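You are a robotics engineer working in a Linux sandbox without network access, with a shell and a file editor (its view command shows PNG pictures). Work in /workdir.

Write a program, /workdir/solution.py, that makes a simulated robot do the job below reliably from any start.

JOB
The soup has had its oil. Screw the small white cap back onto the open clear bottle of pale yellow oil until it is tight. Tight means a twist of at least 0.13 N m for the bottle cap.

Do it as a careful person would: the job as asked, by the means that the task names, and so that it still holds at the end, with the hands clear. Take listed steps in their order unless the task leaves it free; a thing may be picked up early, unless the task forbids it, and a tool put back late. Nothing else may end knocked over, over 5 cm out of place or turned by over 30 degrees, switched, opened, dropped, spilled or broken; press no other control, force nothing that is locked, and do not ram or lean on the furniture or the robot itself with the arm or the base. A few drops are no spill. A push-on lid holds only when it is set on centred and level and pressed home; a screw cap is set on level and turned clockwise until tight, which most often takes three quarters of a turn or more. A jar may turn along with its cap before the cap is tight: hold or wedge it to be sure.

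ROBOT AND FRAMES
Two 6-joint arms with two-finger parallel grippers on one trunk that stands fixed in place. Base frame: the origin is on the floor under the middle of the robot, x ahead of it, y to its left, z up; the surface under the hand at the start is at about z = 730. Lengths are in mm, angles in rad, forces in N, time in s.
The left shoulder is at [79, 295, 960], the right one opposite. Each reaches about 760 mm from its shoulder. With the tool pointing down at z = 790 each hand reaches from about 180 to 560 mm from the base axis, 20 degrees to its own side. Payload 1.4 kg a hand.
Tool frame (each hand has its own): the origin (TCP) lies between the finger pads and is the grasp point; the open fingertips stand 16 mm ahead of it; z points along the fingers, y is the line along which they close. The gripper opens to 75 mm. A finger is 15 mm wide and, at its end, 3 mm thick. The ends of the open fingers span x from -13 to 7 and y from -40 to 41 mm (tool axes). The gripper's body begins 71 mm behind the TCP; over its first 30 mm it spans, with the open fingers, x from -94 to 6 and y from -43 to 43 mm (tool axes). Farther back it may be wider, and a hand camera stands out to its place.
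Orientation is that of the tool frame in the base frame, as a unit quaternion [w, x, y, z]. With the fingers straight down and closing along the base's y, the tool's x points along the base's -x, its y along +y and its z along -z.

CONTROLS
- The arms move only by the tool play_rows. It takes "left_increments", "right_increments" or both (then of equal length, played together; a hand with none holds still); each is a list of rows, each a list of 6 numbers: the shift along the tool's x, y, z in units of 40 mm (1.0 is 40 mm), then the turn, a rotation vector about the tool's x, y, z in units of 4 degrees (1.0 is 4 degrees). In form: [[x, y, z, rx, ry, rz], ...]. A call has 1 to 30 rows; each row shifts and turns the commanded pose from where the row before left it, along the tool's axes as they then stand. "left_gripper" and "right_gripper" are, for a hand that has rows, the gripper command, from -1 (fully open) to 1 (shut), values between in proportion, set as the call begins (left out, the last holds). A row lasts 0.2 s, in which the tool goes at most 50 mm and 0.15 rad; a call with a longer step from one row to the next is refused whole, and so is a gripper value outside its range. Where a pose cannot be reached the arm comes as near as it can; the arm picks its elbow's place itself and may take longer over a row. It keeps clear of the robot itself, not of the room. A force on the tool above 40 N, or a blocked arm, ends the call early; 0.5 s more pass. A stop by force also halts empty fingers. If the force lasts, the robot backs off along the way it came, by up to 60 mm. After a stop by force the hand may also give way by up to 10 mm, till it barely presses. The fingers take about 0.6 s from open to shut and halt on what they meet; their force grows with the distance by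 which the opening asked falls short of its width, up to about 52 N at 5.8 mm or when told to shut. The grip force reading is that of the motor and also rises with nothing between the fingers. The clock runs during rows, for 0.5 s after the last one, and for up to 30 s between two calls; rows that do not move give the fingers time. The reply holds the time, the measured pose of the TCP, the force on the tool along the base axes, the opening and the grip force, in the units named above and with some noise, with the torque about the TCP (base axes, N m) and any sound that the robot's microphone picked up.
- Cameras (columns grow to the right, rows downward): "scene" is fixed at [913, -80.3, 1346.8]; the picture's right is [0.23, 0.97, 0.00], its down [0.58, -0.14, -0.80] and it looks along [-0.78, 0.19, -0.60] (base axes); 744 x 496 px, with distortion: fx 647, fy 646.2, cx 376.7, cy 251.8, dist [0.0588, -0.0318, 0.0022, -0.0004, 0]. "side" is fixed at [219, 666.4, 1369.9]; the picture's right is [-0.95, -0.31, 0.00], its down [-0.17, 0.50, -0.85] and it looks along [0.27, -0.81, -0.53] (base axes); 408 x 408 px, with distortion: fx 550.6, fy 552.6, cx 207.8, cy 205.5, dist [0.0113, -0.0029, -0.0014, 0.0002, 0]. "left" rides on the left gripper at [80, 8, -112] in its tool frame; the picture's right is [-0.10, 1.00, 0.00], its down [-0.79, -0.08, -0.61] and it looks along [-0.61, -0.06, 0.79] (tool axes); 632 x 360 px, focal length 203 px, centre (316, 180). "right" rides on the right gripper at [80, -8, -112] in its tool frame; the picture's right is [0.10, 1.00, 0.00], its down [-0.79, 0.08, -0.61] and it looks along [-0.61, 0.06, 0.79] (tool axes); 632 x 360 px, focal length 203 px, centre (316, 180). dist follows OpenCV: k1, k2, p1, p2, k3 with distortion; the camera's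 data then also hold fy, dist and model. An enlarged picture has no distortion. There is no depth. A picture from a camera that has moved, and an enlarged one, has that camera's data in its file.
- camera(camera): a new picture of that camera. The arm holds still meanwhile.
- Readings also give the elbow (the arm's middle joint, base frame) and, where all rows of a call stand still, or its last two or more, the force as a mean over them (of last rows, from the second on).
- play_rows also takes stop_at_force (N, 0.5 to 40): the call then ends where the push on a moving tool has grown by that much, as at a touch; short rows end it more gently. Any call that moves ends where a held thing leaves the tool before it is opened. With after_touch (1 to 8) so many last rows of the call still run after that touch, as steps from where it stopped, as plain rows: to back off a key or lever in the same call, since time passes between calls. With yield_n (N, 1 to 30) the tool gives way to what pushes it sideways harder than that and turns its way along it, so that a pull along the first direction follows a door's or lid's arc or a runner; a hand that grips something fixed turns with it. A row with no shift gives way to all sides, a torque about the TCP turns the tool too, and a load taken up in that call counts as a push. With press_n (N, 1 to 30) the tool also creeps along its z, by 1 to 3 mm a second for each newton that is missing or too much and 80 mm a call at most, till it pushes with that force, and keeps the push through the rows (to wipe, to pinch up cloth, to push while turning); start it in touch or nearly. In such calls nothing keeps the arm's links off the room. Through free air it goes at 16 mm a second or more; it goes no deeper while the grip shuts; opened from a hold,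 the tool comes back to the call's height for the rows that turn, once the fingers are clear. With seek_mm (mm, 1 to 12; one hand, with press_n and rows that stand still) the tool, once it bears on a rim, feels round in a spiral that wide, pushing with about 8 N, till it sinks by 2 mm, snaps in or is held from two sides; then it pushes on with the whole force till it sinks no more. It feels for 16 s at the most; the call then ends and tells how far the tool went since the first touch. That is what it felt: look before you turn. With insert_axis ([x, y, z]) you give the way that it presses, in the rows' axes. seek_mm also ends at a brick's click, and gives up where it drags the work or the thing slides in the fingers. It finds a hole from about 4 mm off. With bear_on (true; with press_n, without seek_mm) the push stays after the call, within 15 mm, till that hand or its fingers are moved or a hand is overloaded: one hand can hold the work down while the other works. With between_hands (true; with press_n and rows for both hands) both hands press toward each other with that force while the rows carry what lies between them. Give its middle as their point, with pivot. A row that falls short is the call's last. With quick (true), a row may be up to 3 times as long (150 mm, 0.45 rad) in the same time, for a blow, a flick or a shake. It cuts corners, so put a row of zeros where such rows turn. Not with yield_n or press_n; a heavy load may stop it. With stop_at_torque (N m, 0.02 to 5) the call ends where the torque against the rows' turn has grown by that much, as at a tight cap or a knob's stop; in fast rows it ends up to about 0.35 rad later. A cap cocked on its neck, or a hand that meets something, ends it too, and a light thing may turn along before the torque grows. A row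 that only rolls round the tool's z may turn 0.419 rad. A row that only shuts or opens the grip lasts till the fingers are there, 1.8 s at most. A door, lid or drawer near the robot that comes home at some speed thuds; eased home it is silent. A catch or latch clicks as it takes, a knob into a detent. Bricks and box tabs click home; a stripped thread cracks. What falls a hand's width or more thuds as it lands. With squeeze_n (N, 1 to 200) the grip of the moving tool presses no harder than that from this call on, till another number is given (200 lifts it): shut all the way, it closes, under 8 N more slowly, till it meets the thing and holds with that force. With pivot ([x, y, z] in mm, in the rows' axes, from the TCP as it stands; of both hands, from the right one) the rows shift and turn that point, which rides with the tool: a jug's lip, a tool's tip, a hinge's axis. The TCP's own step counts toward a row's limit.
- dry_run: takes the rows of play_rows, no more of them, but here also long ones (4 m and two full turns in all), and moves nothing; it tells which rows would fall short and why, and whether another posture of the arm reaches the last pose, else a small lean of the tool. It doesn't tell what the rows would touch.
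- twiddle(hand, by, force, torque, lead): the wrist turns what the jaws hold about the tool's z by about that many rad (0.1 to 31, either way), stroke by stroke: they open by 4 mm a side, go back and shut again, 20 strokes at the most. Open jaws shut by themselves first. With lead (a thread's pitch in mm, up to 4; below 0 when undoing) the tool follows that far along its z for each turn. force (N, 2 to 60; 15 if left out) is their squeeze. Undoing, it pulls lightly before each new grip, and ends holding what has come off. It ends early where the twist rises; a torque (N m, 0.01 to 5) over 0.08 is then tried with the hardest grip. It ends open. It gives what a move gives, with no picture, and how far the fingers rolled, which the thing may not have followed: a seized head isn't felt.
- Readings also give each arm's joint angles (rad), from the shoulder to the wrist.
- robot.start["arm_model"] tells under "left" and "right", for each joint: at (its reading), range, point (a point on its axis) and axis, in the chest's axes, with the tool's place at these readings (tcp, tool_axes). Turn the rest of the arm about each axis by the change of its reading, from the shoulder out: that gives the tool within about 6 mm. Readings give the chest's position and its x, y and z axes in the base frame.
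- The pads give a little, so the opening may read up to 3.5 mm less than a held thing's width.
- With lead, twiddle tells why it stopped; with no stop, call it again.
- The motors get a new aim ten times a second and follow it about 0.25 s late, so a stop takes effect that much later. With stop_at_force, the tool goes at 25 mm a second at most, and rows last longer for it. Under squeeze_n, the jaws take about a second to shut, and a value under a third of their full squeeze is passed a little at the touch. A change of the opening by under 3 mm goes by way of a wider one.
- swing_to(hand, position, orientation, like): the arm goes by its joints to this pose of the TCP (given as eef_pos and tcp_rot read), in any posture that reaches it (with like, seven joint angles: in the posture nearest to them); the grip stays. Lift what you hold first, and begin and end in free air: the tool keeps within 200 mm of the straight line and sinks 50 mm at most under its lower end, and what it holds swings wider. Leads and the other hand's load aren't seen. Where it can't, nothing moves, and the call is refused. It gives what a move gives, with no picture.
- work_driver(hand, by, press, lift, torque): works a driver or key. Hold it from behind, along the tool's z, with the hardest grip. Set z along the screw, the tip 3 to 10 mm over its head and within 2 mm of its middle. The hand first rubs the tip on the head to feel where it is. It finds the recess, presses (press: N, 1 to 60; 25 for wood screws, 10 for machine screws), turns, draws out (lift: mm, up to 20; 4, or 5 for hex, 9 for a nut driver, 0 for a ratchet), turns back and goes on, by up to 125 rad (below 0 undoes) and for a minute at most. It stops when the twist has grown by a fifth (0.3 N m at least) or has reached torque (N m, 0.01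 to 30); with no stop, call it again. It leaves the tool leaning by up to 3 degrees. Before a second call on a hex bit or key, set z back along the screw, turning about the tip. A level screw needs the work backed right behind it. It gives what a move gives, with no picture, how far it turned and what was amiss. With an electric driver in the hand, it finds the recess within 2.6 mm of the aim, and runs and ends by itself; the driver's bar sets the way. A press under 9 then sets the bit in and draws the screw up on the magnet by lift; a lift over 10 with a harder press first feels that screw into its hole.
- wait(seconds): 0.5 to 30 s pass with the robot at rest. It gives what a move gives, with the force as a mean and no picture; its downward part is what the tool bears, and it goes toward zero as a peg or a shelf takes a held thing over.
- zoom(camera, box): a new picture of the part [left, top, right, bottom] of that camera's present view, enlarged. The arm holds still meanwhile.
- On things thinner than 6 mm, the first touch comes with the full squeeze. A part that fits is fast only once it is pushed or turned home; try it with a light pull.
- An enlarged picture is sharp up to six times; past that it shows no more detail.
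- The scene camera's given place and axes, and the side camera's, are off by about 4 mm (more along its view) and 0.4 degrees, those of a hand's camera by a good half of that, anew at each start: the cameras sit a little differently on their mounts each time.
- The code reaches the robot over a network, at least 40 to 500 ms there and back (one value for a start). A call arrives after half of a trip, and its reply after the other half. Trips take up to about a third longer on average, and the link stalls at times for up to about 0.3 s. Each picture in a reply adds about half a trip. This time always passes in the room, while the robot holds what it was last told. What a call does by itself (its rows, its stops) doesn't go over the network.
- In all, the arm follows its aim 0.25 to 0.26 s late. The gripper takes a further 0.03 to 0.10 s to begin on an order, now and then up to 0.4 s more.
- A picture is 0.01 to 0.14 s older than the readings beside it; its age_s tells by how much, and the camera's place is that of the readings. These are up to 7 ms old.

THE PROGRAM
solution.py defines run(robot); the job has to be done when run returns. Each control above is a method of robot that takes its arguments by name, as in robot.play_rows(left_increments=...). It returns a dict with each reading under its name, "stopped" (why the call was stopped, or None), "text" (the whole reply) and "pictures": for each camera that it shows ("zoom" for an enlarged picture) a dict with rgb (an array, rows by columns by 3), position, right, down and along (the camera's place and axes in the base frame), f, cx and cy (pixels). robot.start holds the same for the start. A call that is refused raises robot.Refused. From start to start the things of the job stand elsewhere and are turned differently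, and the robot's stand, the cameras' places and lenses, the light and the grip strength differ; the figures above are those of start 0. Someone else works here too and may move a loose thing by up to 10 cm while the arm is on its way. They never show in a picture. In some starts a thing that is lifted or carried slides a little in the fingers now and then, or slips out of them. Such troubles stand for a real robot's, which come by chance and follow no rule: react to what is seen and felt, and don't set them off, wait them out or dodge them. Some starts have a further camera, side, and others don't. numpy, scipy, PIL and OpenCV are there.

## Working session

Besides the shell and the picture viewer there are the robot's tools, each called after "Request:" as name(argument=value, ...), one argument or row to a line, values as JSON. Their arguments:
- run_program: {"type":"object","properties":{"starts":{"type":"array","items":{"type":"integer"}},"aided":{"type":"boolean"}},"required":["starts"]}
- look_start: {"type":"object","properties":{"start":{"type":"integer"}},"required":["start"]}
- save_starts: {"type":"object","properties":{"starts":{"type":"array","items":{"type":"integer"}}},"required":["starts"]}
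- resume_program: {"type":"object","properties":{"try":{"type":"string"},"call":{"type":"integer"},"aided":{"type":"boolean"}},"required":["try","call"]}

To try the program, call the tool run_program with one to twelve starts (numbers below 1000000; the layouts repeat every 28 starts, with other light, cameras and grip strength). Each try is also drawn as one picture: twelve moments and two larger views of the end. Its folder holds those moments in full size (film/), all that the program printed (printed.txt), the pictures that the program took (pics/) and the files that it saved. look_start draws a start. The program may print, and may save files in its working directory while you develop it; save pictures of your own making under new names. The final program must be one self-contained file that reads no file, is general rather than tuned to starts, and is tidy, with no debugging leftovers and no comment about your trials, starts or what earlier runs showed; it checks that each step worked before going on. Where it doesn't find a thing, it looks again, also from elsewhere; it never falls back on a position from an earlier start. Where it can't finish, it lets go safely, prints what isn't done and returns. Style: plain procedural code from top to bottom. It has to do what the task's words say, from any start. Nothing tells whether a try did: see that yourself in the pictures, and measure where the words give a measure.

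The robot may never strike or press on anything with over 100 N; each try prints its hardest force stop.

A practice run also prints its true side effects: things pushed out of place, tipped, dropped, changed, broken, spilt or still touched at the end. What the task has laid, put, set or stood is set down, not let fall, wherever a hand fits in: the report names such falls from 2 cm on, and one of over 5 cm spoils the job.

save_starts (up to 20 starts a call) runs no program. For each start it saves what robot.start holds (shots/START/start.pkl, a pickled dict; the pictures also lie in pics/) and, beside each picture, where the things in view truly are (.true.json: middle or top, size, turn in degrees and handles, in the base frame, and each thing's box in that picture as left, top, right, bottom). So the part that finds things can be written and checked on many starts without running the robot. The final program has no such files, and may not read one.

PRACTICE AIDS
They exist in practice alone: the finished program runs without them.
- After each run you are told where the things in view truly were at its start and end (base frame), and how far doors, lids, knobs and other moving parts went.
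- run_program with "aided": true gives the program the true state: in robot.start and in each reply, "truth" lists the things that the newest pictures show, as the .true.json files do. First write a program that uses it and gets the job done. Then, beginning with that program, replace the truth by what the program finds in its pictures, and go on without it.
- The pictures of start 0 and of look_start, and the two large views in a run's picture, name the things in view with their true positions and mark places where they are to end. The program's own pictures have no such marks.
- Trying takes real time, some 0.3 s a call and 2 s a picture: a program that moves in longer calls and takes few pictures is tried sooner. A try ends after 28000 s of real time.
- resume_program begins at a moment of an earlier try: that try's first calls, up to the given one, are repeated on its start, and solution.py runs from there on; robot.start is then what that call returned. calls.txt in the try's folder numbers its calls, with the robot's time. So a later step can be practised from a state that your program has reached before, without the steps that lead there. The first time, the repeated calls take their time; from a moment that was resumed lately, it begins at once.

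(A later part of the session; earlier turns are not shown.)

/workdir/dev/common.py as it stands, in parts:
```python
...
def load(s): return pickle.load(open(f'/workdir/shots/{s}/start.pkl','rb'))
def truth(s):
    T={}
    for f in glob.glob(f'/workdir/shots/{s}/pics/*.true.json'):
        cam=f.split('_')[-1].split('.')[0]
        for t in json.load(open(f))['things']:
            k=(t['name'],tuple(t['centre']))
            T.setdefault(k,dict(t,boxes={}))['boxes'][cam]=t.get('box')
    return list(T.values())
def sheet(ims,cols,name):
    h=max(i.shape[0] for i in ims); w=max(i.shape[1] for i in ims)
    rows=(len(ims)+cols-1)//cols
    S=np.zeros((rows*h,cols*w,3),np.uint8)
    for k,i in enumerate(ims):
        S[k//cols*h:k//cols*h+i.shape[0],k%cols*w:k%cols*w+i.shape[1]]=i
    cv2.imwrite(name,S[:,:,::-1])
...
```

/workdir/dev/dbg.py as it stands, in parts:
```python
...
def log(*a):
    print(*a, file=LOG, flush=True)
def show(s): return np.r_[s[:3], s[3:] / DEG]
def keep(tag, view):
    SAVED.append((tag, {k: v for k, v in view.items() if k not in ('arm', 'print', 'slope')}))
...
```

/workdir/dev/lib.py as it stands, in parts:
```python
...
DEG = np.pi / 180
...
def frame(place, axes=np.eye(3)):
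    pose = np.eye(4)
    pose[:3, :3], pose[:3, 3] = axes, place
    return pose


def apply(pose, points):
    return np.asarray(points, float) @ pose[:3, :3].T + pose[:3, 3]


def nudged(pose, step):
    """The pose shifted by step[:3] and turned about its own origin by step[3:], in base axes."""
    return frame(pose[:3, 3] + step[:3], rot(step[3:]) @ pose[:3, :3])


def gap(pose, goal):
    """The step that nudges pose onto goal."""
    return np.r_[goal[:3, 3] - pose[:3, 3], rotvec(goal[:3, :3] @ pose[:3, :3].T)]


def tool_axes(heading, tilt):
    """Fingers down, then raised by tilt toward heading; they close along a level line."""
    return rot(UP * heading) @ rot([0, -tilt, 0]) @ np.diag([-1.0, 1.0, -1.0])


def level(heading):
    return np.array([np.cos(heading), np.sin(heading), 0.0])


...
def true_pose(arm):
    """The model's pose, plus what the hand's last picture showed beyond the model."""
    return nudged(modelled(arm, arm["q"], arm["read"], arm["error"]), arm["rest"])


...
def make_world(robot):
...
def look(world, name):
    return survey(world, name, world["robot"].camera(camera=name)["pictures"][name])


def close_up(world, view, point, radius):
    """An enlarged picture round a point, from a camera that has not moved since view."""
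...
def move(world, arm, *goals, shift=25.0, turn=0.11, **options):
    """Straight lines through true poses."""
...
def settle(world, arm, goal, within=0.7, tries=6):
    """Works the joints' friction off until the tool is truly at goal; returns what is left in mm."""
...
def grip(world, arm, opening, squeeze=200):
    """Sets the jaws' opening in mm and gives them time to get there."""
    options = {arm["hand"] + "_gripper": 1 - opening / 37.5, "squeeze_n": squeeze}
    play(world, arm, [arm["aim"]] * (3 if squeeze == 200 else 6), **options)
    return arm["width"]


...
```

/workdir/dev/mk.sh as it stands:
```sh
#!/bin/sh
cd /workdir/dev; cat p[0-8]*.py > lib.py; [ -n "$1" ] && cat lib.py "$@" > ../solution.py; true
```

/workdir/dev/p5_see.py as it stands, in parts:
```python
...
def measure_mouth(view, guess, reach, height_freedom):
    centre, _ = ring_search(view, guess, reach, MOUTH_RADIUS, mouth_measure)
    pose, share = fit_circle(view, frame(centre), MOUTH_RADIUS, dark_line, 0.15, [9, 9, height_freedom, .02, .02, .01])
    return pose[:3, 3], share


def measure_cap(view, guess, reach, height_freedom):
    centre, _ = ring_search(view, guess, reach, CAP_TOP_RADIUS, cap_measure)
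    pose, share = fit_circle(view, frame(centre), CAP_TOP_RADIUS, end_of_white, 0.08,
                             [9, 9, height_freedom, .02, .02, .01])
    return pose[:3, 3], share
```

```bash
cd /workdir/dev; cat p3_survey.py p4_move.py p5_see.py e1.py common.py sv.py
```

```text
# ---------------------------------------------------------------- where the cameras truly are
# The tablecloth's print is matched between pictures.  One adjustment then gives the true pose
# of every picture and the errors of both arms.

CELL = 1.5
CLOTH = grid(np.arange(100, 900, CELL), np.arange(-600, 700, CELL), TABLE)
PATCH = 16
FIXED_SIZE = np.r_[[6.0] * 3, [0.4 * DEG] * 3]
REST_SIZE = np.r_[[1.0] * 3, [0.25 * DEG] * 3]


def cloth_print(view):
    """The picture's red pattern laid onto the table, and where whole patches of it are sharp."""
    rgb = view["rgb"].astype(np.float32)
    red, seen = sample(view, (rgb[..., 0] - rgb[..., 1]) / (rgb.sum(2) + 60), CLOTH)
    offset = CLOTH - view["pose"][:3, 3].astype(np.float32)
    seen &= (offset @ view["pose"][:3, 2]) ** 2 < 6 * view["f"] * (view["pose"][2, 3] - TABLE)
    pattern = (blur(red, 1) - blur(red, 6)) * seen
    usable = cv2.erode(seen.astype(np.uint8), np.ones((2 * PATCH + 1,) * 2, np.uint8)) > 0
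    usable &= cv2.blur(pattern ** 2, (2 * PATCH + 1,) * 2) > 0.005 ** 2
    return {"pattern": pattern, "usable": usable, "pose": view["pose"]}


def match_prints(new, old, reach):
    """Table points of the new print, and the points of the old one that look the same."""
    m = int(reach / CELL)
    edge, here, there = PATCH + m, [], []
    cells = np.argwhere((new["usable"] & old["usable"])[edge:-edge:16, edge:-edge:16]) * 16 + edge
    for i, j in cells:
        score = cv2.matchTemplate(old["pattern"][i - edge:i + edge + 1, j - edge:j + edge + 1],
                                  new["pattern"][i - PATCH:i + PATCH + 1, j - PATCH:j + PATCH + 1],
                                  cv2.TM_CCOEFF_NORMED)
        peaks = (score > 0.72) & (score == cv2.dilate(score, np.ones((5, 5), np.uint8)))
        for a, b in np.argwhere(peaks[1:-1, 1:-1]) + 1:
            low, high = score[[a - 1, a], [b, b - 1]], score[[a + 1, a], [b, b + 1]]
            shift = np.array([a, b]) - m + 0.5 * (low - high) / (low + high - 2 * score[a, b] - 1e-6)
            here.append(CLOTH[i, j])
            there.append(CLOTH[i, j] + CELL * np.r_[shift, 0])
    return np.array(here, float).reshape(-1, 3), np.array(there, float).reshape(-1, 3)


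def table_jacobian(pose, points):
    """How the table points that a camera sees move when the camera is nudged."""
    rays = points - pose[:3, 3]
    motion = np.concatenate([np.broadcast_to(np.eye(3), (len(rays), 3, 3)),
                             np.cross(np.eye(3), rays[:, None]).transpose(0, 2, 1)], 2)
    return (motion - rays[:, :, None] / rays[:, 2, None, None] * motion[:, 2:])[:, :2]


def rays_to(pose, points):
    return (points - pose[:3, 3]) @ pose[:3, :3]


def agreeing(here, there, tolerance):
    if len(here) < 12:
        return np.zeros(len(here), bool)
    chosen = cv2.findHomography(here[:, :2], there[:, :2], cv2.RANSAC, tolerance)[1].ravel() > 0
    return chosen & (chosen.sum() >= 10)


def rough_pose(view, old, anchor):
    """The pose that fits the old print and moves the anchor least: the print repeats."""
    here, there = match_prints(cloth_print(view), old, 60)
    best, least = view["pose"], 45.0
    for _ in range(6):
        chosen = agreeing(here, there, 3.0)
        if not chosen.any():
            break
        pose, rays = view["pose"], rays_to(view["pose"], here[chosen])
        for _ in range(4):
            points = on_table(pose, rays)
            rows = np.vstack([table_jacobian(pose, points).reshape(-1, 6), np.diag([0.1] * 3 + [10] * 3)])
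            miss = np.r_[(there[chosen] - points)[:, :2].ravel(), np.zeros(6)]
            pose = nudged(pose, np.linalg.lstsq(rows, miss, rcond=None)[0])
        moved = np.linalg.norm(apply(pose @ np.linalg.inv(view["pose"]), anchor) - anchor)
        if moved < least:
            best, least = pose, moved
        here, there = here[~chosen], there[~chosen]
    return best


def expected_pose(view, error):
    arm = view["arm"]
    return modelled(arm, view["q"], view["read"], error) @ arm["camera"]


def adjust(world):
    """Least-squares poses of all pictures and errors of both arms."""
    views, arms, count = world["views"], [world["left"], world["right"]], len(ERROR_SIZE)
    first = 6 * len(views)
    for _ in range(3):
        normal, pull = np.zeros((first + 2 * count,) * 2), np.zeros(first + 2 * count)

        def add(columns, rows, miss):
            normal[np.ix_(columns, columns)] += rows.T @ rows
            pull[columns] += rows.T @ miss

        for k, arm in enumerate(arms):
            add(first + k * count + np.arange(count), np.diag(1 / ERROR_SIZE), -arm["error"] / ERROR_SIZE)
        for k, view in enumerate(views):
            own = 6 * k + np.arange(6)
            if view["arm"] is None:
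                add(own, np.diag(1 / FIXED_SIZE), gap(view["pose"], given_pose(view)) / FIXED_SIZE)
                continue
            error = view["arm"]["error"]
            expected = expected_pose(view, error)
            if "slope" not in view or k == len(views) - 1:
                view["slope"] = np.array([gap(expected, expected_pose(view, error + step)) / step.sum()
                                          for step in np.diag(0.01 * ERROR_SIZE)]).T
            columns = np.r_[own, first + (view["arm"] is arms[1]) * count + np.arange(count)]
            add(columns, np.c_[np.eye(6), -view["slope"]] / REST_SIZE[:, None],
                gap(view["pose"], expected) / REST_SIZE)
        for a, rays_a, b, rays_b in world["links"]:
            here, there = on_table(views[a]["pose"], rays_a), on_table(views[b]["pose"], rays_b)
            miss = (there - here)[:, :2]
            spread = np.sqrt(1 + (miss ** 2).sum(1, keepdims=True) / (1 + 4 * np.median(miss ** 2)))
            rows = np.concatenate([table_jacobian(views[a]["pose"], here),
                                   -table_jacobian(views[b]["pose"], there)], 2)
            add(np.r_[6 * a + np.arange(6), 6 * b + np.arange(6)],
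                (rows / spread[:, :, None]).reshape(-1, 12), (miss / spread).ravel())
        step = np.linalg.solve(normal, pull)
        for k, view in enumerate(views):
            view["pose"] = nudged(view["pose"], step[6 * k:6 * k + 6])
        for k, arm in enumerate(arms):
            arm["error"] = arm["error"] + step[first + k * count:first + (k + 1) * count]
    for view in views:
        if view["arm"] is not None:
            arm = view["arm"]
            arm["rest"] = gap(modelled(arm, view["q"], view["read"], arm["error"]),
                              view["pose"] @ np.linalg.inv(arm["camera"]))


def survey(world, name, picture):
    """Adds a picture to the adjustment and returns it as a view with its true pose."""
    arm, views = world.get(name), world["views"]
    view = dict(picture, name=name, arm=arm, pose=given_pose(picture), matches=0)
    anchor = np.array([450.0, 0.0, TABLE])
    if arm is not None:
        view.update(q=arm["q"], read=arm["read"], pose=true_pose(arm) @ arm["camera"])
        anchor = true_pose(arm)[:3, 3]
    if views and not any(old["name"] == name and old["matches"] for old in views):
        view["pose"] = rough_pose(view, cloth_print(views[0]), anchor)
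    partners = [k for k, old in enumerate(views) if "print" in old]
    views.append(view)
    links = world["links"]
    for reach in (20, 5):
        new, world["links"], view["matches"] = cloth_print(view), list(links), 0
        for k in partners:
            if np.abs(gap(views[k]["print"]["pose"], views[k]["pose"]) / REST_SIZE).max() > 1.5:
                views[k]["print"] = cloth_print(views[k])
            old = views[k]["print"]
            here, there = match_prints(new, old, reach)
            chosen = agreeing(here, there, 1.5)
            if chosen.any():
                world["links"].append((len(views) - 1, rays_to(new["pose"], here[chosen]),
                                       k, rays_to(old["pose"], there[chosen])))
                view["matches"] += chosen.sum()
        adjust(world)
    view["print"] = cloth_print(view)
    for old in [old for old in views if old["name"] == name][1:-2]:
        old.pop("print", None)
    return view


def make_world(robot):
    start = robot.start
    world = {"robot": robot, "left": make_arm(start, "left"), "right": make_arm(start, "right"), "views": [], "links": []}
    for name in ("scene", "left", "right", "side"):
        if name in start["pictures"]:
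            survey(world, name, start["pictures"][name])
    return world


def look(world, name):
    return survey(world, name, world["robot"].camera(camera=name)["pictures"][name])


def close_up(world, view, point, radius):
    """An enlarged picture round a point, from a camera that has not moved since view."""
    u, v = project(view, np.array([point]))[0]
    rows, columns = view["rgb"].shape[:2]
    half = np.clip(view["f"] * radius / ((point - view["pose"][:3, 3]) @ view["pose"][:3, 2]),
                   rows / 12, rows / 2)
    wide = half * columns / rows
    u, v = np.clip(u, wide, columns - wide), np.clip(v, half, rows - half)
    box = [int(u - wide), int(v - half), int(u + wide), int(v + half)]
    picture = world["robot"].zoom(camera=view["name"], box=box)["pictures"]["zoom"]
    return dict(picture, name=view["name"], pose=view["pose"])


# ---------------------------------------------------------------- moving

# How far a joint's command must lead it before its friction lets it move.
SLACK = np.array([4, 13, 10, 7, 5, 5]) * 1e-3


def note_reply(world, reply):
    for hand in ("left", "right"):
        note_reading(world[hand], reply)
    return reply


def play(world, arm, aims, **options):
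    """Plays one row for each aim (a pose as the motors read it)."""
    for first in range(0, len(aims), 30):
        rows = []
        for aim in aims[first:first + 30]:
            step = np.linalg.inv(arm["aim"]) @ aim
            rows.append([*(step[:3, 3] / 40), *(rotvec(step[:3, :3]) / (4 * DEG))])
            arm["aim"] = aim
        reply = note_reply(world, world["robot"].play_rows(**{arm["hand"] + "_increments": rows}, **options))
        if reply["stopped"]:
            arm["aim"] = arm["read"]
            break
    return reply


def steps_to(start, goal, shift, turn):
    step = gap(start, goal)
    count = int(np.ceil(max(np.linalg.norm(step[:3]) / shift, np.linalg.norm(step[3:]) / turn, 1)))
    return [nudged(start, step * k / count) for k in range(1, count + 1)]


def aims_for(arm, poses):
    """Aims that take the tool through these true poses, each joint led by its slack."""
    aims, q, lead = [], arm["q"], np.zeros(6)
    for pose in poses:
        next_q, short = joints_for(arm, pose, q)
        if short > 1:
            raise Trouble(f"the {arm['hand']} hand cannot reach {pose[:3, 3].round()}")
        lead = np.clip(lead + 2 * (next_q - q), -0.8 * SLACK, 0.8 * SLACK)
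        aims.append(forward(arm, next_q + lead)[0])
        q = next_q
    return aims


def move(world, arm, *goals, shift=25.0, turn=0.11, **options):
    """Straight lines through true poses."""
    poses = [true_pose(arm)]
    for goal in goals:
        poses += steps_to(poses[-1], goal, shift, turn)
    aims = [arm["aim"]]
    for aim in aims_for(arm, poses[1:]):
        aims += steps_to(aims[-1], aim, 48, 0.145)
    return play(world, arm, aims[1:], **options)


def settle(world, arm, goal, within=0.7, tries=6):
    """Works the joints' friction off until the tool is truly at goal; returns what is left in mm."""
    for _ in range(tries):
        left = gap(true_pose(arm), goal)
        if np.linalg.norm(left[:3]) < within and np.linalg.norm(left[3:]) < 0.01 * within:
            break
        miss = joints_for(arm, goal, arm["q"])[0] - arm["q"]
        lead = inverse(arm, arm["aim"], arm["q"])[0] - arm["q"]
        way = np.sign(miss)
        lead = np.where(np.abs(miss) > 0.0012, way * np.maximum(0.6 * SLACK, way * lead) + 0.8 * miss, 0.7 * lead)
        play(world, arm, steps_to(arm["aim"], forward(arm, arm["q"] + lead)[0], 20, 0.1))
    return np.linalg.norm(gap(true_pose(arm), goal)[:3])


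def grip(world, arm, opening, squeeze=200):
    """Sets the jaws' opening in mm and gives them time to get there."""
    options = {arm["hand"] + "_gripper": 1 - opening / 37.5, "squeeze_n": squeeze}
    play(world, arm, [arm["aim"]] * (3 if squeeze == 200 else 6), **options)
    return arm["width"]


# ---------------------------------------------------------------- measuring the cap and the mouth

CAP_RADIUS, CAP_HEIGHT = 13.0, 16.0
CAP_TOP_RADIUS = 12.2
MOUTH_RADIUS = 9.4
BOTTLE_HEIGHT = 144.0


def circle(pose, radii, count=72):
    """Points round the pose's z axis: one row for each direction, one column for each radius."""
    angles = np.arange(count) * 2 * np.pi / count
    directions = np.c_[np.cos(angles), np.sin(angles), np.zeros(count)]
    return apply(pose, directions[:, None] * np.reshape(radii, (1, -1, 1)))


def dark_line(profiles):
    """How much darker each place of the radial profiles (0.1 mm apart) is than both its sides."""
    light = cv2.blur(np.log(profiles.mean(2) + 15), (7, 1))
    return np.minimum(np.roll(light, 13, 1), np.roll(light, -13, 1)) * 0.5 \
        + 0.25 * (np.roll(light, 13, 1) + np.roll(light, -13, 1)) - light


def end_of_white(profiles):
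    """How sharply the even colour at the start of the radial profiles ends at each place."""
    colour = cv2.blur(np.log(profiles + 15), (3, 1))
    change = np.linalg.norm(colour - np.median(colour[:, :6], axis=(0, 1)), axis=2)
    before = np.maximum.accumulate(np.roll(change, 4, 1) * (np.arange(change.shape[1]) >= 4), 1)
    return (np.roll(change, -4, 1) - before) / (1 + (before / 0.08) ** 2) / (0.3 + np.roll(change, -4, 1))


def fit_circle(view, pose, radius, response, least, freedom):
    """Fits a circle of known radius to a picture, beginning at pose.

    freedom is how far each of the six nudges may go.  Returns the pose and the share of the
    circle that the picture bears out."""
    first, offsets = pose, np.arange(-45, 46) * 0.1
    image, share = blur(view["rgb"].astype(np.float32), 0.7), 0.0
    for window in (3.0, 2.0, 1.2, 0.8):
        points = circle(pose, radius + offsets)
        profiles, seen = sample(view, image, points)
        score = blur_along(response(profiles)) * (np.abs(offsets) <= window)
        best, good = score.argmax(1), (score.max(1) > least) & seen.all(1)
        if good.sum() < 12:
            return first, 0.0
        found = project(view, points[np.arange(len(best)), best])[good]
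        outward = (project(view, points[:, -1]) - project(view, points[:, 0]))[good] / 9
        along = np.gradient(project(view, points[:, 45]), axis=0)[good]
        normal = np.c_[along[:, 1], -along[:, 0]]
        normal /= (normal * outward).sum(1, keepdims=True)

        def misses(trial):
            return ((found - project(view, circle(trial, [radius])[good, 0])) * normal).sum(1)

        for _ in range(5):
            miss = misses(pose)
            slope = np.array([(miss - misses(nudged(pose, step))) / step.sum()
                              for step in np.diag([0.2] * 3 + [0.01] * 3)]).T
            weight = 5 / np.sqrt(1 + (miss / (0.2 * window)) ** 2) ** 2
            rows = np.vstack([slope * weight[:, None], np.diag(1 / np.array(freedom))])
            pose = nudged(pose, np.linalg.lstsq(rows, np.r_[miss * weight, gap(pose, first) / freedom], rcond=None)[0])
        share = (np.abs(misses(pose)) < 0.35).sum() / len(best)
    return pose, share


def blur_along(score):
    return cv2.blur(score.astype(np.float32), (3, 1))


def ring_search(view, centre, reach, radius, measure):
    """The level place within reach of centre where measure, given the picture laid level, is best."""
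    offsets = np.arange(-reach - radius - 4, reach + radius + 4, 0.4)
    points = grid(centre[0] + offsets, centre[1] + offsets, centre[2])
    flat, seen = sample(view, view["rgb"].astype(np.float32), points)
    score = measure(np.log(flat + 15)) * seen * (np.linalg.norm(points - centre, axis=2) < reach)
    return points[np.unravel_index(score.argmax(), score.shape)].astype(float), score.max()


def band(inner, outer, cell=0.4, angle=0.0, width=np.pi):
    """A kernel that takes the mean over a ring, or over a sector of it."""
    x, y = np.mgrid[-int(outer / cell):int(outer / cell) + 1, -int(outer / cell):int(outer / cell) + 1] * cell
    inside = (np.hypot(x, y) >= inner) & (np.hypot(x, y) <= outer) & (np.abs(wrap(np.arctan2(y, x) - angle)) <= width)
    return (inside / inside.sum()).astype(np.float32)


def mouth_measure(flat):
    light, score = flat.mean(2), 0
    for angle in np.arange(8) * np.pi / 4:
        inner, ring, outer = (cv2.filter2D(light, -1, band(MOUTH_RADIUS + a, MOUTH_RADIUS + b, 0.4, angle, np.pi / 8))
                              for a, b in ((-2.6, -1.2), (-0.6, 0.6), (1.2, 2.6)))
        score = score + np.clip(np.minimum(inner, outer) - ring, -0.1, 0.4) / 8
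    return score


def cap_measure(flat, cell=0.4):
    """High where an even, pale disc of the cap's size stands out all round."""
    disc = band(0, CAP_TOP_RADIUS - 2, cell)
    mean = cv2.filter2D(flat, -1, disc)
    rough = np.sqrt(np.maximum(cv2.filter2D(flat ** 2, -1, disc) - mean ** 2, 0).mean(2))
    score = 0
    for angle in np.arange(8) * np.pi / 4:
        outer = cv2.filter2D(flat, -1, band(CAP_TOP_RADIUS + 0.8, CAP_TOP_RADIUS + 4, cell, angle, np.pi / 8))
        score = score + np.clip((mean - outer)[..., :2].mean(2), -0.1, 0.25) / 8
    return score - 2 * rough - np.maximum(np.ptp(mean, axis=2) - 0.2, 0)


def measure_mouth(view, guess, reach, height_freedom):
    centre, _ = ring_search(view, guess, reach, MOUTH_RADIUS, mouth_measure)
    pose, share = fit_circle(view, frame(centre), MOUTH_RADIUS, dark_line, 0.15, [9, 9, height_freedom, .02, .02, .01])
    return pose[:3, 3], share


def measure_cap(view, guess, reach, height_freedom):
    centre, _ = ring_search(view, guess, reach, CAP_TOP_RADIUS, cap_measure)
    pose, share = fit_circle(view, frame(centre), CAP_TOP_RADIUS, end_of_white, 0.08,
                             [9, 9, height_freedom, .02, .02, .01])
    return pose[:3, 3], share


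def job(robot):
    w = make_world(robot); L, R = w['left'], w['right']
    B = np.array([466., 131, 730]); C = np.array([540., 140, 730])
    def shots(tag, pt, rad, cams=('left',)):
        for c in cams:
            v = look(w, c) if c in ('left', 'right') else [x for x in w['views'] if x['name'] == c][0]
            keep(tag + '_' + c, v); keep(tag + '_' + c + '_z', close_up(w, v, np.array(pt, float), rad))
    def go(arm, g, **k):
        move(w, arm, g, **k); log('moved', show(gap(true_pose(arm), g))); settle(w, arm, g); log('settled', show(gap(true_pose(arm), g)))
    go(L, frame([420, 200, 960], tool_axes(-10 * DEG, 0))); shots('b', B + [0, 0, 120], 60)
    go(L, frame([480, 250, 900], tool_axes(-10 * DEG, 10 * DEG))); shots('c', C, 40)
    hd = 57 * DEG; A = tool_axes(hd, 73 * DEG)
    G = frame(B + [0, 0, 78] - 9 * level(hd), A)
    pre = frame(G[:3, 3] - 60 * level(hd), A)
    move(w, R, frame(pre[:3, 3] + [0, 0, 130], tool_axes(hd, 50 * DEG))); shots('r0', B + [0, 0, 80], 80, ['right'])
    go(R, frame(pre[:3, 3] + [0, 0, 40], A)); shots('r1', B + [0, 0, 80], 80, ['right'])
    go(R, pre); shots('r2', B + [0, 0, 80], 80, ['right', 'scene'])
    go(R, G); shots('r3', B + [0, 0, 80], 80, ['right', 'scene'])
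    grip(w, R, 0, 10); grip(w, R, 0); shots('r4', B + [0, 0, 80], 80, ['right', 'scene', 'side'])
    log('right true', show(gap(G, true_pose(R))))
    A = tool_axes(70 * DEG, 0)
    move(w, L, frame([500, 200, 900], tool_axes(70 * DEG, 0)))
    shots('c1', C, 40)
    grip(w, L, 44)
    log(robot.dry_run(left_increments=[[*((np.linalg.inv(L['aim']) @ frame(C + [0, 0, 20], A))[:3, 3] / 40), 0, 0, 0]])['text'])
import pickle, json, numpy as np, cv2, os, glob
def load(s): return pickle.load(open(f'/workdir/shots/{s}/start.pkl','rb'))
def truth(s):
    T={}
    for f in glob.glob(f'/workdir/shots/{s}/pics/*.true.json'):
        cam=f.split('_')[-1].split('.')[0]
        for t in json.load(open(f))['things']:
            k=(t['name'],tuple(t['centre']))
            T.setdefault(k,dict(t,boxes={}))['boxes'][cam]=t.get('box')
    return list(T.values())
def sheet(ims,cols,name):
    h=max(i.shape[0] for i in ims); w=max(i.shape[1] for i in ims)
    rows=(len(ims)+cols-1)//cols
    S=np.zeros((rows*h,cols*w,3),np.uint8)
    for k,i in enumerate(ims):
        S[k//cols*h:k//cols*h+i.shape[0],k%cols*w:k%cols*w+i.shape[1]]=i
    cv2.imwrite(name,S[:,:,::-1])
def project(c,P):
    d=np.asarray(P,float)-c['position']
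    z=d@c['along']; zz=np.maximum(z,1e-3); x=d@c['right']/zz; y=d@c['down']/zz
    if c.get('dist') is not None:
        k1,k2,p1,p2,k3=c['dist']; r=np.minimum(x*x+y*y,1.5); s=1+r*(k1+r*(k2+r*k3))
        x,y=x*s+2*p1*x*y+p2*(r+2*x*x),y*s+p1*(r+2*y*y)+2*p2*x*y
    return np.stack([c['f']*x+c['cx']-.5,c.get('fy',c['f'])*y+c['cy']-.5],-1)
def topview(c,z=730,x=(200,900),y=(-600,600),s=1.5):
    X,Y=np.meshgrid(np.arange(x[0],x[1],s),np.arange(y[0],y[1],s),indexing='ij')
    uv=project(c,np.stack([X,Y,np.full_like(X,z)],-1)).astype(np.float32)
    return cv2.remap(c['rgb'],uv[...,0],uv[...,1],cv2.INTER_LINEAR)
# usage: sv.py run cols scale tag-substring...
import sys
from common import *
d=sorted(glob.glob('/workdir/runs/*'+sys.argv[1]))[-1]; V=pickle.load(open(d+'/views.pkl','rb'))
import re
ims=[]; sc=float(sys.argv[3])
for t,v in V:
    if any(re.search(p,t) for p in sys.argv[4:]):
        i=(255*(v['rgb']/255.)**0.75).astype(np.uint8); k=sc*632/i.shape[1]; i=cv2.resize(i,None,fx=k,fy=k,interpolation=cv2.INTER_AREA); cv2.putText(i,t,(4,16),0,0.55,(255,255,0),2); ims.append(i)
sheet(ims,int(sys.argv[2]),'/workdir/v/a.png'); print(d,len(ims))
```

View /workdir/start0/pics/000_scene.png

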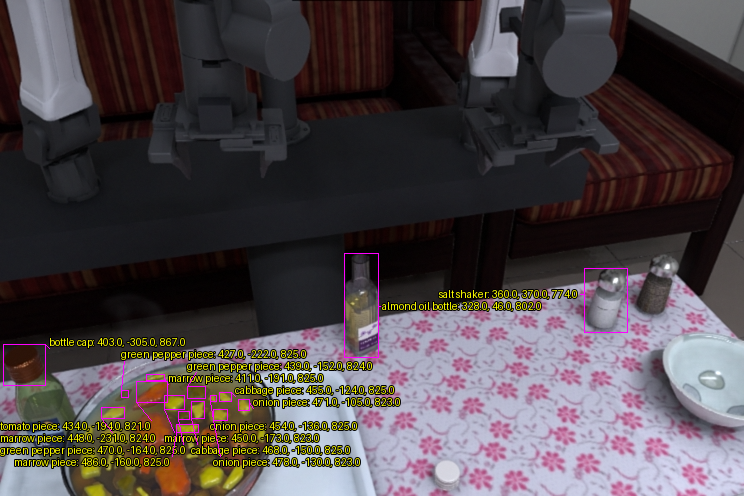

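```bash
cd /workdir/dev; python3 -c "
from common import *
for s in (27,13,4,12):
    print(s,[(t['name'],t['centre'],t.get('size')) for t in truth(s)])
sheet([load(s)['pictures']['scene']['rgb'] for s in (27,13,4,12)],2,'/workdir/v/a.png')
"
```

```text
27 [('almond oil bottle', [404.0, 75.0, 802.0], [36.0, 36.0, 144.0]), ('green pepper piece', [489.0, -152.0, 824.0], [30.0, 25.0, 6.0]), ('cabbage piece', [505.0, -124.0, 825.0], [14.0, 14.0, 4.0]), ('salt shaker', [410.0, 370.0, 774.0], [42.0, 42.0, 88.0]), ('tomato piece', [484.0, -195.0, 821.0], [38.0, 28.0, 12.0]), ('onion piece', [521.0, -105.0, 823.0], [16.0, 22.0, 10.0]), ('marrow piece', [500.0, -173.0, 823.0], [21.0, 22.0, 11.0]), ('cabbage piece', [518.0, -150.0, 825.0], [13.0, 21.0, 5.0]), ('onion piece', [528.0, -130.0, 823.0], [20.0, 22.0, 8.0]), ('bottle cap', [452.0, -306.0, 867.0], [30.0, 29.0, 25.0]), ('marrow piece', [498.0, -231.0, 824.0], [25.0, 16.0, 8.0]), ('marrow piece', [536.0, -160.0, 825.0], [21.0, 14.0, 6.0]), ('marrow piece', [558.0, -92.0, 825.0], [11.0, 22.0, 7.0]), ('tomato piece', [528.0, -193.0, 820.0], [36.0, 43.0, 16.0]), ('pumpkin piece', [556.0, -112.0, 822.0], [19.0, 28.0, 13.0]), ('tomato piece', [551.0, -140.0, 822.0], [20.0, 29.0, 11.0])]
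13 [('almond oil bottle', [451.0, 98.0, 802.0], [36.0, 36.0, 144.0]), ('green pepper piece', [489.0, -152.0, 824.0], [30.0, 25.0, 6.0]), ('cabbage piece', [505.0, -124.0, 825.0], [14.0, 14.0, 4.0]), ('tomato piece', [484.0, -195.0, 821.0], [38.0, 28.0, 12.0]), ('marrow piece', [500.0, -173.0, 823.0], [21.0, 22.0, 11.0]), ('onion piece', [521.0, -105.0, 823.0], [16.0, 22.0, 10.0]), ('cabbage piece', [518.0, -150.0, 825.0], [13.0, 21.0, 5.0]), ('bottle cap', [452.0, -306.0, 867.0], [30.0, 29.0, 25.0]), ('salt shaker', [410.0, 370.0, 774.0], [42.0, 42.0, 88.0]), ('onion piece', [528.0, -130.0, 823.0], [20.0, 22.0, 8.0]), ('marrow piece', [498.0, -231.0, 824.0], [25.0, 16.0, 8.0]), ('marrow piece', [536.0, -160.0, 825.0], [21.0, 14.0, 6.0]), ('tomato piece', [528.0, -193.0, 820.0], [36.0, 43.0, 16.0]), ('marrow piece', [558.0, -92.0, 825.0], [11.0, 22.0, 7.0]), ('tomato piece', [551.0, -140.0, 822.0], [20.0, 29.0, 11.0]), ('pumpkin piece', [556.0, -112.0, 822.0], [19.0, 28.0, 13.0])]
4 [('almond oil bottle', [431.0, 77.0, 802.0], [36.0, 36.0, 144.0]), ('marrow piece', [461.0, -191.0, 825.0], [25.0, 8.0, 6.0]), ('green pepper piece', [489.0, -152.0, 824.0], [30.0, 25.0, 6.0]), ('tomato piece', [484.0, -194.0, 821.0], [38.0, 28.0, 12.0]), ('cabbage piece', [505.0, -124.0, 825.0], [14.0, 14.0, 4.0]), ('onion piece', [504.0, -136.0, 825.0], [10.0, 16.0, 5.0]), ('green pepper piece', [477.0, -222.0, 825.0], [17.0, 13.0, 4.0]), ('marrow piece', [500.0, -173.0, 823.0], [21.0, 22.0, 11.0]), ('cabbage piece', [518.0, -150.0, 825.0], [13.0, 21.0, 5.0]), ('bottle cap', [453.0, -305.0, 867.0], [30.0, 29.0, 25.0]), ('onion piece', [521.0, -105.0, 823.0], [16.0, 22.0, 10.0]), ('green pepper piece', [520.0, -164.0, 825.0], [14.0, 11.0, 4.0]), ('onion piece', [528.0, -130.0, 823.0], [20.0,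 22.0, 8.0]), ('marrow piece', [498.0, -231.0, 824.0], [25.0, 16.0, 8.0]), ('marrow piece', [536.0, -160.0, 825.0], [21.0, 14.0, 6.0]), ('tomato piece', [528.0, -192.0, 820.0], [36.0, 43.0, 16.0])]
12 [('almond oil bottle', [367.0, 72.0, 802.0], [36.0, 36.0, 144.0]), ('green pepper piece', [489.0, -102.0, 824.0], [30.0, 25.0, 6.0]), ('tomato piece', [484.0, -144.0, 821.0], [38.0, 28.0, 12.0]), ('bottle cap', [453.0, -255.0, 867.0], [30.0, 29.0, 25.0]), ('cabbage piece', [505.0, -74.0, 825.0], [14.0, 14.0, 4.0]), ('marrow piece', [500.0, -123.0, 823.0], [21.0, 22.0, 11.0]), ('cabbage piece', [518.0, -100.0, 825.0], [13.0, 21.0, 5.0]), ('marrow piece', [498.0, -181.0, 824.0], [25.0, 16.0, 8.0]), ('onion piece', [521.0, -55.0, 823.0], [16.0, 22.0, 10.0]), ('onion piece', [528.0, -80.0, 823.0], [20.0, 22.0, 8.0]), ('salt shaker', [410.0, 420.0, 774.0], [42.0, 42.0, 88.0]), ('marrow piece', [536.0, -110.0, 825.0], [21.0, 14.0, 6.0]), ('tomato piece', [528.0, -142.0, 820.0], [36.0, 43.0, 16.0]), ('onion piece', [526.0, -178.0, 823.0], [31.0, 25.0, 9.0]), ('marrow piece', [516.0, -201.0, 825.0], [10.0, 17.0, 6.0]), ('olive oil bottle', [453.0, -255.0, 804.0], [39.0, 39.0, 143.0])]
```

View /workdir/v/a.png

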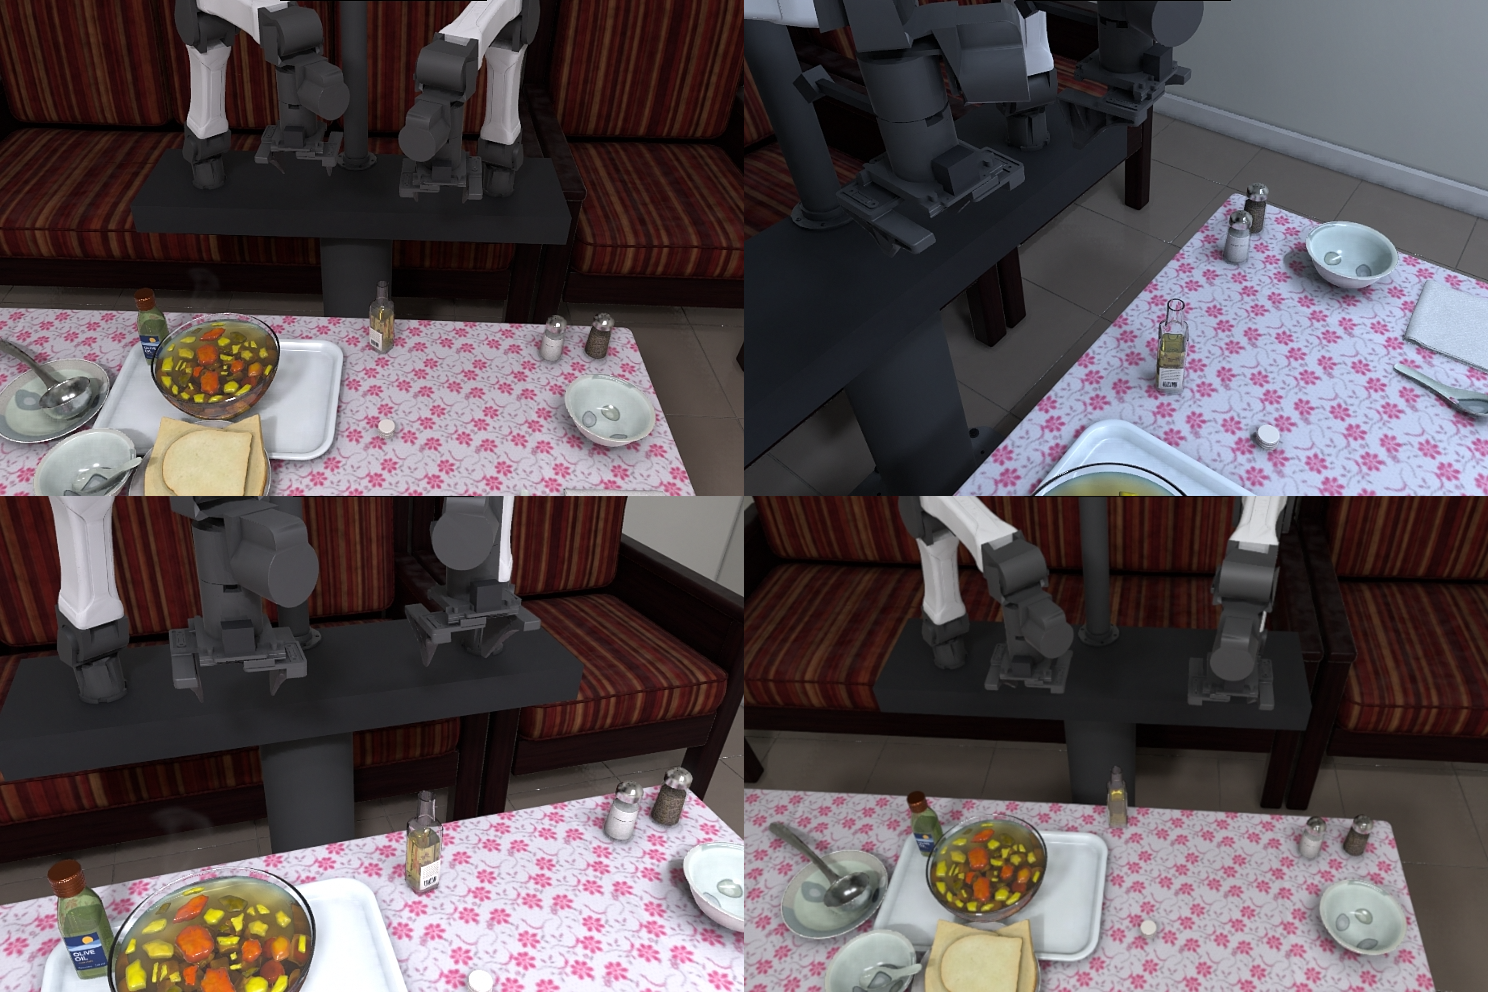

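```bash
cd /workdir/dev; sed -i 's/^MOUTH_RADIUS = 9.4/MOUTH_RADIUS = 9.15/' p5_see.py
cat >> dbg.py <<'E'
def stash(w, name, **extra):
    d = {k: v for k, v in w.items() if k != 'robot'}
    for v in d['views']: pass
    pickle.dump((d, extra), open(name + '.pkl', 'wb')); log('STASH', name, 'after call', w['robot'].n)
def unstash(robot, path):
    import glob
    d, extra = pickle.load(open(sorted(glob.glob('/workdir/runs/' + path))[-1], 'rb')); d['robot'] = robot
    return d, extra
E
cat > e2.py <<'E'


def job(robot):
    w = make_world(robot); L, R = w['left'], w['right']
    B = np.array([404., 75, 730]); C = np.array([590., 90, 746])
    def shot(tag, pt, rad, c='left'):
        v = look(w, c) if c in ('left', 'right') else [x for x in w['views'] if x['name'] == c][0]
        z = close_up(w, v, np.array(pt, float), rad); keep(tag + '_' + c, v); keep(tag + '_' + c + '_z', z); return z
    def go(arm, g, **k):
        move(w, arm, g, **k); settle(w, arm, g); log('settled', show(gap(true_pose(arm), g)))
    go(L, frame([440, 170, 950], tool_axes(-20 * DEG, 0))); z = shot('b', B + [0, 0, 144], 40)
    M, s = measure_mouth(z, B + [0, 0, 144], 15, 0.5); log('mouth', M, s)
    A = tool_axes(-21 * DEG, 30 * DEG)
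    move(w, L, frame([540, 150, 950], A))
    grip(w, L, 48)
    go(L, frame(C + [0, 0, 45], A)); z = shot('c0', C, 40)
    C, s = measure_cap(z, C, 25, 0.5); log('cap', C, s)
    go(L, frame(C + [0, 0, 22], A)); z = shot('c1', C, 30)
    C, s = measure_cap(z, C, 8, 0.5); log('cap', C, s)
    G = frame(C + [0, 0, 2] - 5 * level(-21 * DEG), A)
    go(L, G); z = shot('c2', C, 30); log('cap', *measure_cap(z, C, 8, 0.5)); shot('c2', C, 40, 'scene')
    grip(w, L, 0, 20); z = shot('c3', C, 30); log('cap', *measure_cap(z, C, 8, 0.5))
    inhand = np.linalg.inv(true_pose(L)) @ frame(C)
    move(w, L, nudged(G, np.r_[0, 0, 50, 0, 0, 0]))
    P = np.array([500., 210, 746])
    A2 = tool_axes(-10 * DEG, 30 * DEG); G2 = frame(P + [0, 0, 2] - 5 * level(-10 * DEG), A2)
    go(L, nudged(G2, np.r_[0, 0, 25, 0, 0, 0])); z = shot('c4', apply(true_pose(L), inhand[:3, 3]), 30)
    go(L, G2); z = shot('c5', P, 30); grip(w, L, 48)
    A = tool_axes(20 * DEG, 0)
    move(w, L, nudged(G2, np.r_[0, 0, 30, 0, 0, 0]))
    go(L, frame(P + [0, 0, 25], A)); z = shot('c6', P, 30)
    C, s = measure_cap(z, P, 15, 0.5); log('cap', C, s)
    G = frame(C + [0, 0, 3], A)
    go(L, G); z = shot('c7', C, 30); log('cap', *measure_cap(z, C, 8, 0.5))
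    grip(w, L, 0, 20); z = shot('c8', C, 30); C, s = measure_cap(z, C, 8, 0.5); log('cap', C, s); shot('c8', C, 40, 'scene')
    inhand = np.linalg.inv(true_pose(L)) @ frame(C); log('inhand', inhand[:3, 3])
    move(w, L, frame([480, 210, 930], A)); z = shot('c9', apply(true_pose(L), inhand[:3, 3]), 30)
    B = M - [0, 0, 144]
    hd = 53 * DEG; A = tool_axes(hd, 73 * DEG)
    G = frame(B + [0, 0, 78] - 9 * level(hd), A)
    pre = frame(G[:3, 3] - 50 * level(hd), A)
    move(w, R, frame(pre[:3, 3] + [0, 0, 130], tool_axes(hd, 50 * DEG))); shot('r0', B + [0, 0, 80], 80, 'right')
    go(R, pre); shot('r2', B + [0, 0, 80], 80, 'right')
    go(R, G); grip(w, R, 0, 10); grip(w, R, 0); shot('r4', B + [0, 0, 80], 80, 'right')
    A = tool_axes(70 * DEG, 0)
    go(L, frame(M + [0, 0, 55], A)); z = shot('m0', M + [0, 0, 20], 50); M, s = measure_mouth(z, M, 12, 0.5); log('mouth', M, s)
    go(L, frame(M + [0, 0, 38], A) @ frame(-inhand[:3, 3])); z = shot('m1', M + [0, 0, 15], 40); M, s = measure_mouth(z, M, 6, 0.5); log('mouth', M, s)
    shot('m1', M, 50, 'right'); shot('m1', M, 60, 'scene'); shot('m1', M, 60, 'side')
    stash(w, 'w', M=M, inhand=inhand)
E
./mk.sh dbg.py e2.py
```

```text
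(no output)
```

Request:
run_program(
  starts=[27],
)

```text
start 27: the program ran to its end; ended at 143 s after 117 calls; force stops 0; side effects: almond oil is still touched; picture: runs/008_start27/film.png
truly, at the start (base frame, mm): almond oil bottle middle [404.0, 75.0, 802.0], turned -129.0 degrees; green pepper piece middle [489.0, -152.0, 824.0], turned 90.0 degrees; cabbage piece middle [505.0, -124.0, 825.0], turned 90.0 degrees; salt shaker middle [410.0, 370.0, 774.0], turned 100.0 degrees; tomato piece middle [484.0, -195.0, 821.0], turned 90.0 degrees; onion piece middle [521.0, -105.0, 823.0], turned 90.0 degrees; marrow piece middle [500.0, -173.0, 823.0], turned 90.0 degrees; cabbage piece middle [518.0, -150.0, 825.0], turned 90.0 degrees; onion piece middle [528.0, -130.0, 823.0], turned 90.0 degrees; bottle cap middle [452.0, -306.0, 867.0], turned 87.0 degrees; marrow piece middle [498.0, -231.0, 824.0], turned 90.0 degrees; marrow piece middle [536.0, -160.0, 825.0], turned 90.0 degrees; marrow piece middle [558.0, -92.0, 825.0], turned 90.0 degrees; tomato piece middle [528.0, -193.0, 820.0], turned 90.0 degrees; pumpkin piece middle [556.0, -112.0, 822.0], turned 90.0 degrees; tomato piece middle [551.0, -140.0, 822.0], turned 90.0 degrees
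truly, at the end (base frame, mm): almond oil bottle middle [407.0, 73.0, 802.0], turned -127.0 degrees; bottle cap middle [505.0, 211.0, 738.0], turned 97.0 degrees; onion piece middle [521.0, -105.0, 823.0], turned 90.0 degrees; cabbage piece middle [505.0, -124.0, 825.0], turned 90.0 degrees; marrow piece middle [558.0, -92.0, 825.0], turned 90.0 degrees; onion piece middle [528.0, -130.0, 823.0], turned 90.0 degrees; green pepper piece middle [489.0, -152.0, 824.0], turned 90.0 degrees; pumpkin piece middle [556.0, -112.0, 822.0], turned 90.0 degrees; cabbage piece middle [518.0, -150.0, 825.0], turned 90.0 degrees; tomato piece middle [551.0, -140.0, 822.0], turned 90.0 degrees; marrow piece middle [500.0, -173.0, 823.0], turned 90.0 degrees; marrow piece middle [536.0, -160.0, 825.0], turned 90.0 degrees; marrow piece middle [598.0, -121.0, 824.0], turned 90.0 degrees; tomato piece middle [484.0, -195.0, 821.0], turned 90.0 degrees; glass serving bowl middle [543.0, -172.0, 786.0], turned 90.0 degrees; serving tray middle [532.0, -173.0, 739.0], turned 90.0 degrees
```

```bash
cd /workdir/dev; grep -v "^  #" ../runs/008_start27/log.txt; grep gripper ../runs/008_start27/log.txt; python3 sv.py start27 3 0.8 'c[1235789]_left_z' 'c[28]_scene_z'
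```

```text
settled [ 0.37 -0.49  1.57 -0.02 -0.18 -0.02]
mouth [403.32  74.17 873.97] 1.0
settled [ 0.1  -0.48  0.38 -0.   -0.04 -0.05]
cap [588.28  89.18 745.86] 0.16666666666666666
settled [-0.27 -0.05  0.   -0.04 -0.06  0.11]
cap [588.55  89.12 745.43] 0.7222222222222222
settled [ 0.49  0.04 -0.16 -0.01 -0.17 -0.12]
cap [564.35  64.92 745.43] 0.0
cap [589.25  89.43 745.21] 0.3333333333333333
settled [ 0.54  0.19  0.2  -0.01 -0.07  0.04]
settled [-0.3   0.03 -0.57 -0.1   0.06  0.2 ]
settled [ 0.16 -0.26  0.38 -0.05 -0.04 -0.07]
cap [468.8 178.8 746. ] 0.0
settled [ 2.53 -0.93  1.33 -0.01 -0.35  0.02]
cap [444.6 154.6 746. ] 0.0
cap [444.6 154.6 746. ] 0.0
inhand [ 30.81 -17.07   1.68]
settled [ 0.13  0.1  -0.26 -0.03  0.16 -0.05]
settled [-0.37 -0.15 -0.39 -0.04  0.08 -0.01]
settled [ 0.52 -0.65  1.37 -0.06 -0.11  0.02]
mouth [403.06  72.65 874.09] 1.0
settled [-0.02  0.12 -0.48  0.02  0.15  0.31]
mouth [402.93  72.57 874.17] 1.0
STASH w after call 117
  #11 t=19.5 play_ {left: 3, left_gripper: -0.28, squeeze_n: 200} [540.3, 148.9, 952.2] F [1.4, -1.0, -0.7] [0.03, 0.0, 0.03] w 47.9 0.1 
  #36 t=45.2 play_ {left: 6, left_gripper: 1.0, squeeze_n: 20} [586.9, 85.2, 757.6] F [1.8, -0.5, -0.1] [0.01, -0.05, 0.01] w 24.9 18.8 
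  #53 t=63.7 play_ {left: 3, left_gripper: -0.28, squeeze_n: 200} [500.8, 209.8, 758.1] F [-4.1, 0.2, 0.8] [0.01, -0.01, -0.01] w 47.9 0.1 
  #73 t=88.7 play_ {left: 6, left_gripper: 1.0, squeeze_n: 20} [474.1, 177.9, 748.5] F [0.1, -0.5, 0.6] [-0.02, 0.01, -0.01] w 0.0 39.0 
  #95 t=120.2 play_ {right: 6, right_gripper: 1.0, squeeze_n: 10} [402.2, 72.1, 810.5] F [0.0, -1.0, 0.6] [0.03, 0.01, -0.04] w 35.7 12.3 
  #96 t=121.5 play_ {right: 3, right_gripper: 1.0, squeeze_n: 200} [402.2, 72.1, 810.4] F [0.3, -0.4, 0.6] [-0.05, 0.03, 0.04] w 35.5 48.9 
/workdir/runs/008_start27 9
```

View /workdir/v/a.png

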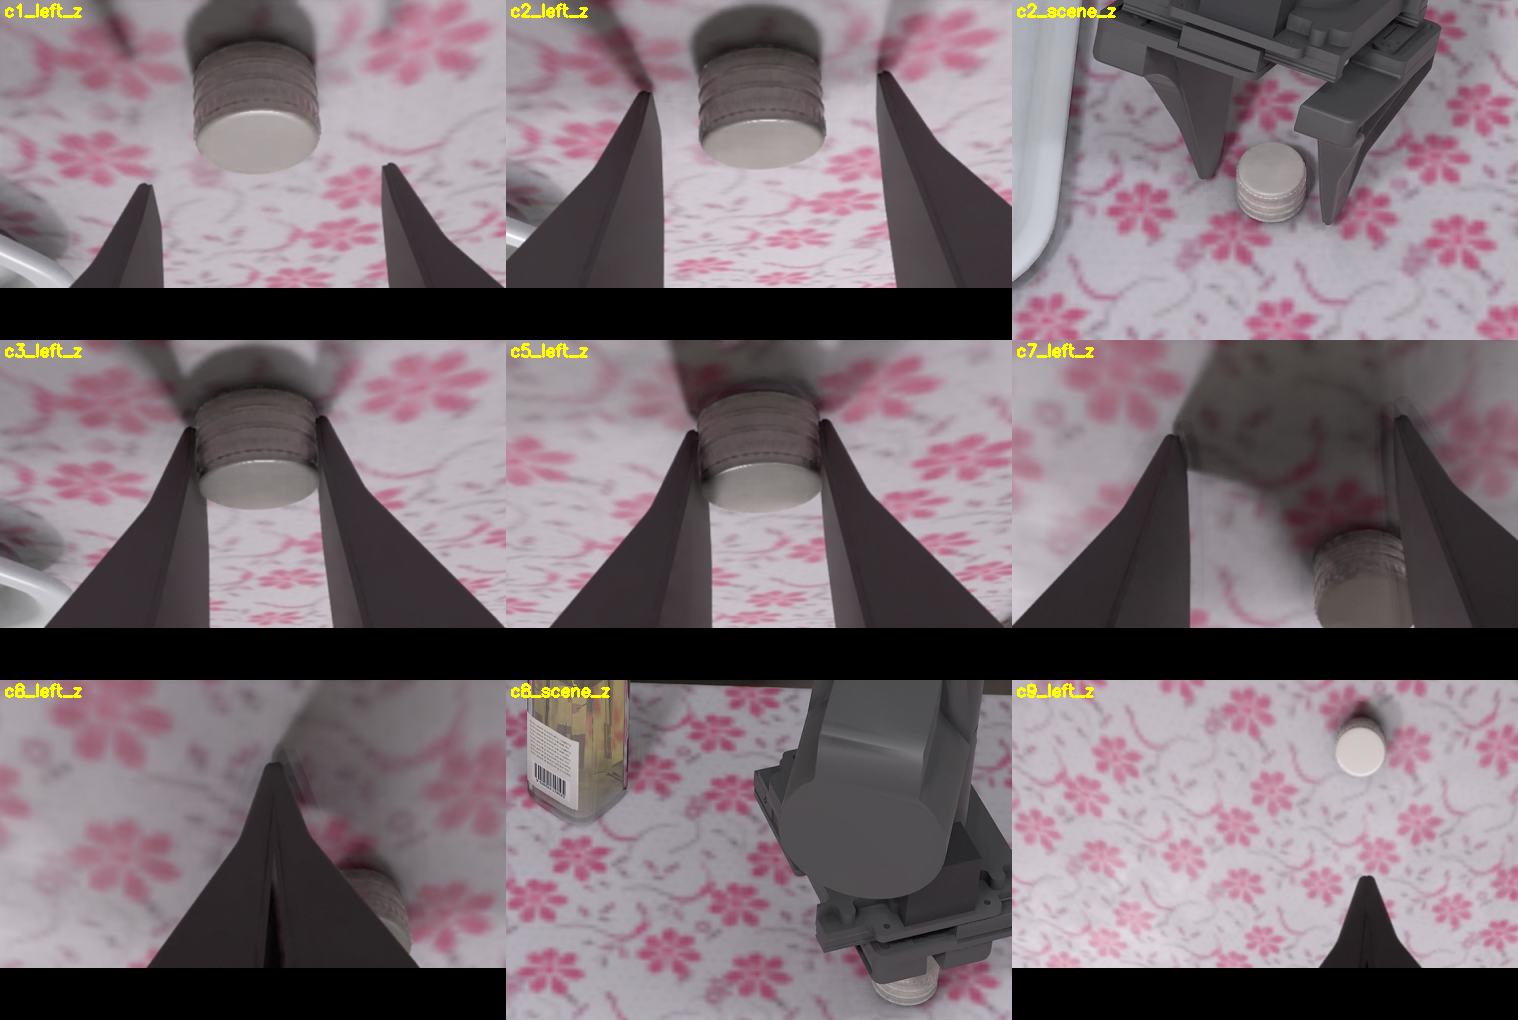

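```bash
cd /workdir/dev; python3 sv.py start27 3 0.8 'm[01]_.*_z' 'c6_left_z' 'b_left_z' 'r[02]_right_z'
```

```text
/workdir/runs/008_start27 9
```

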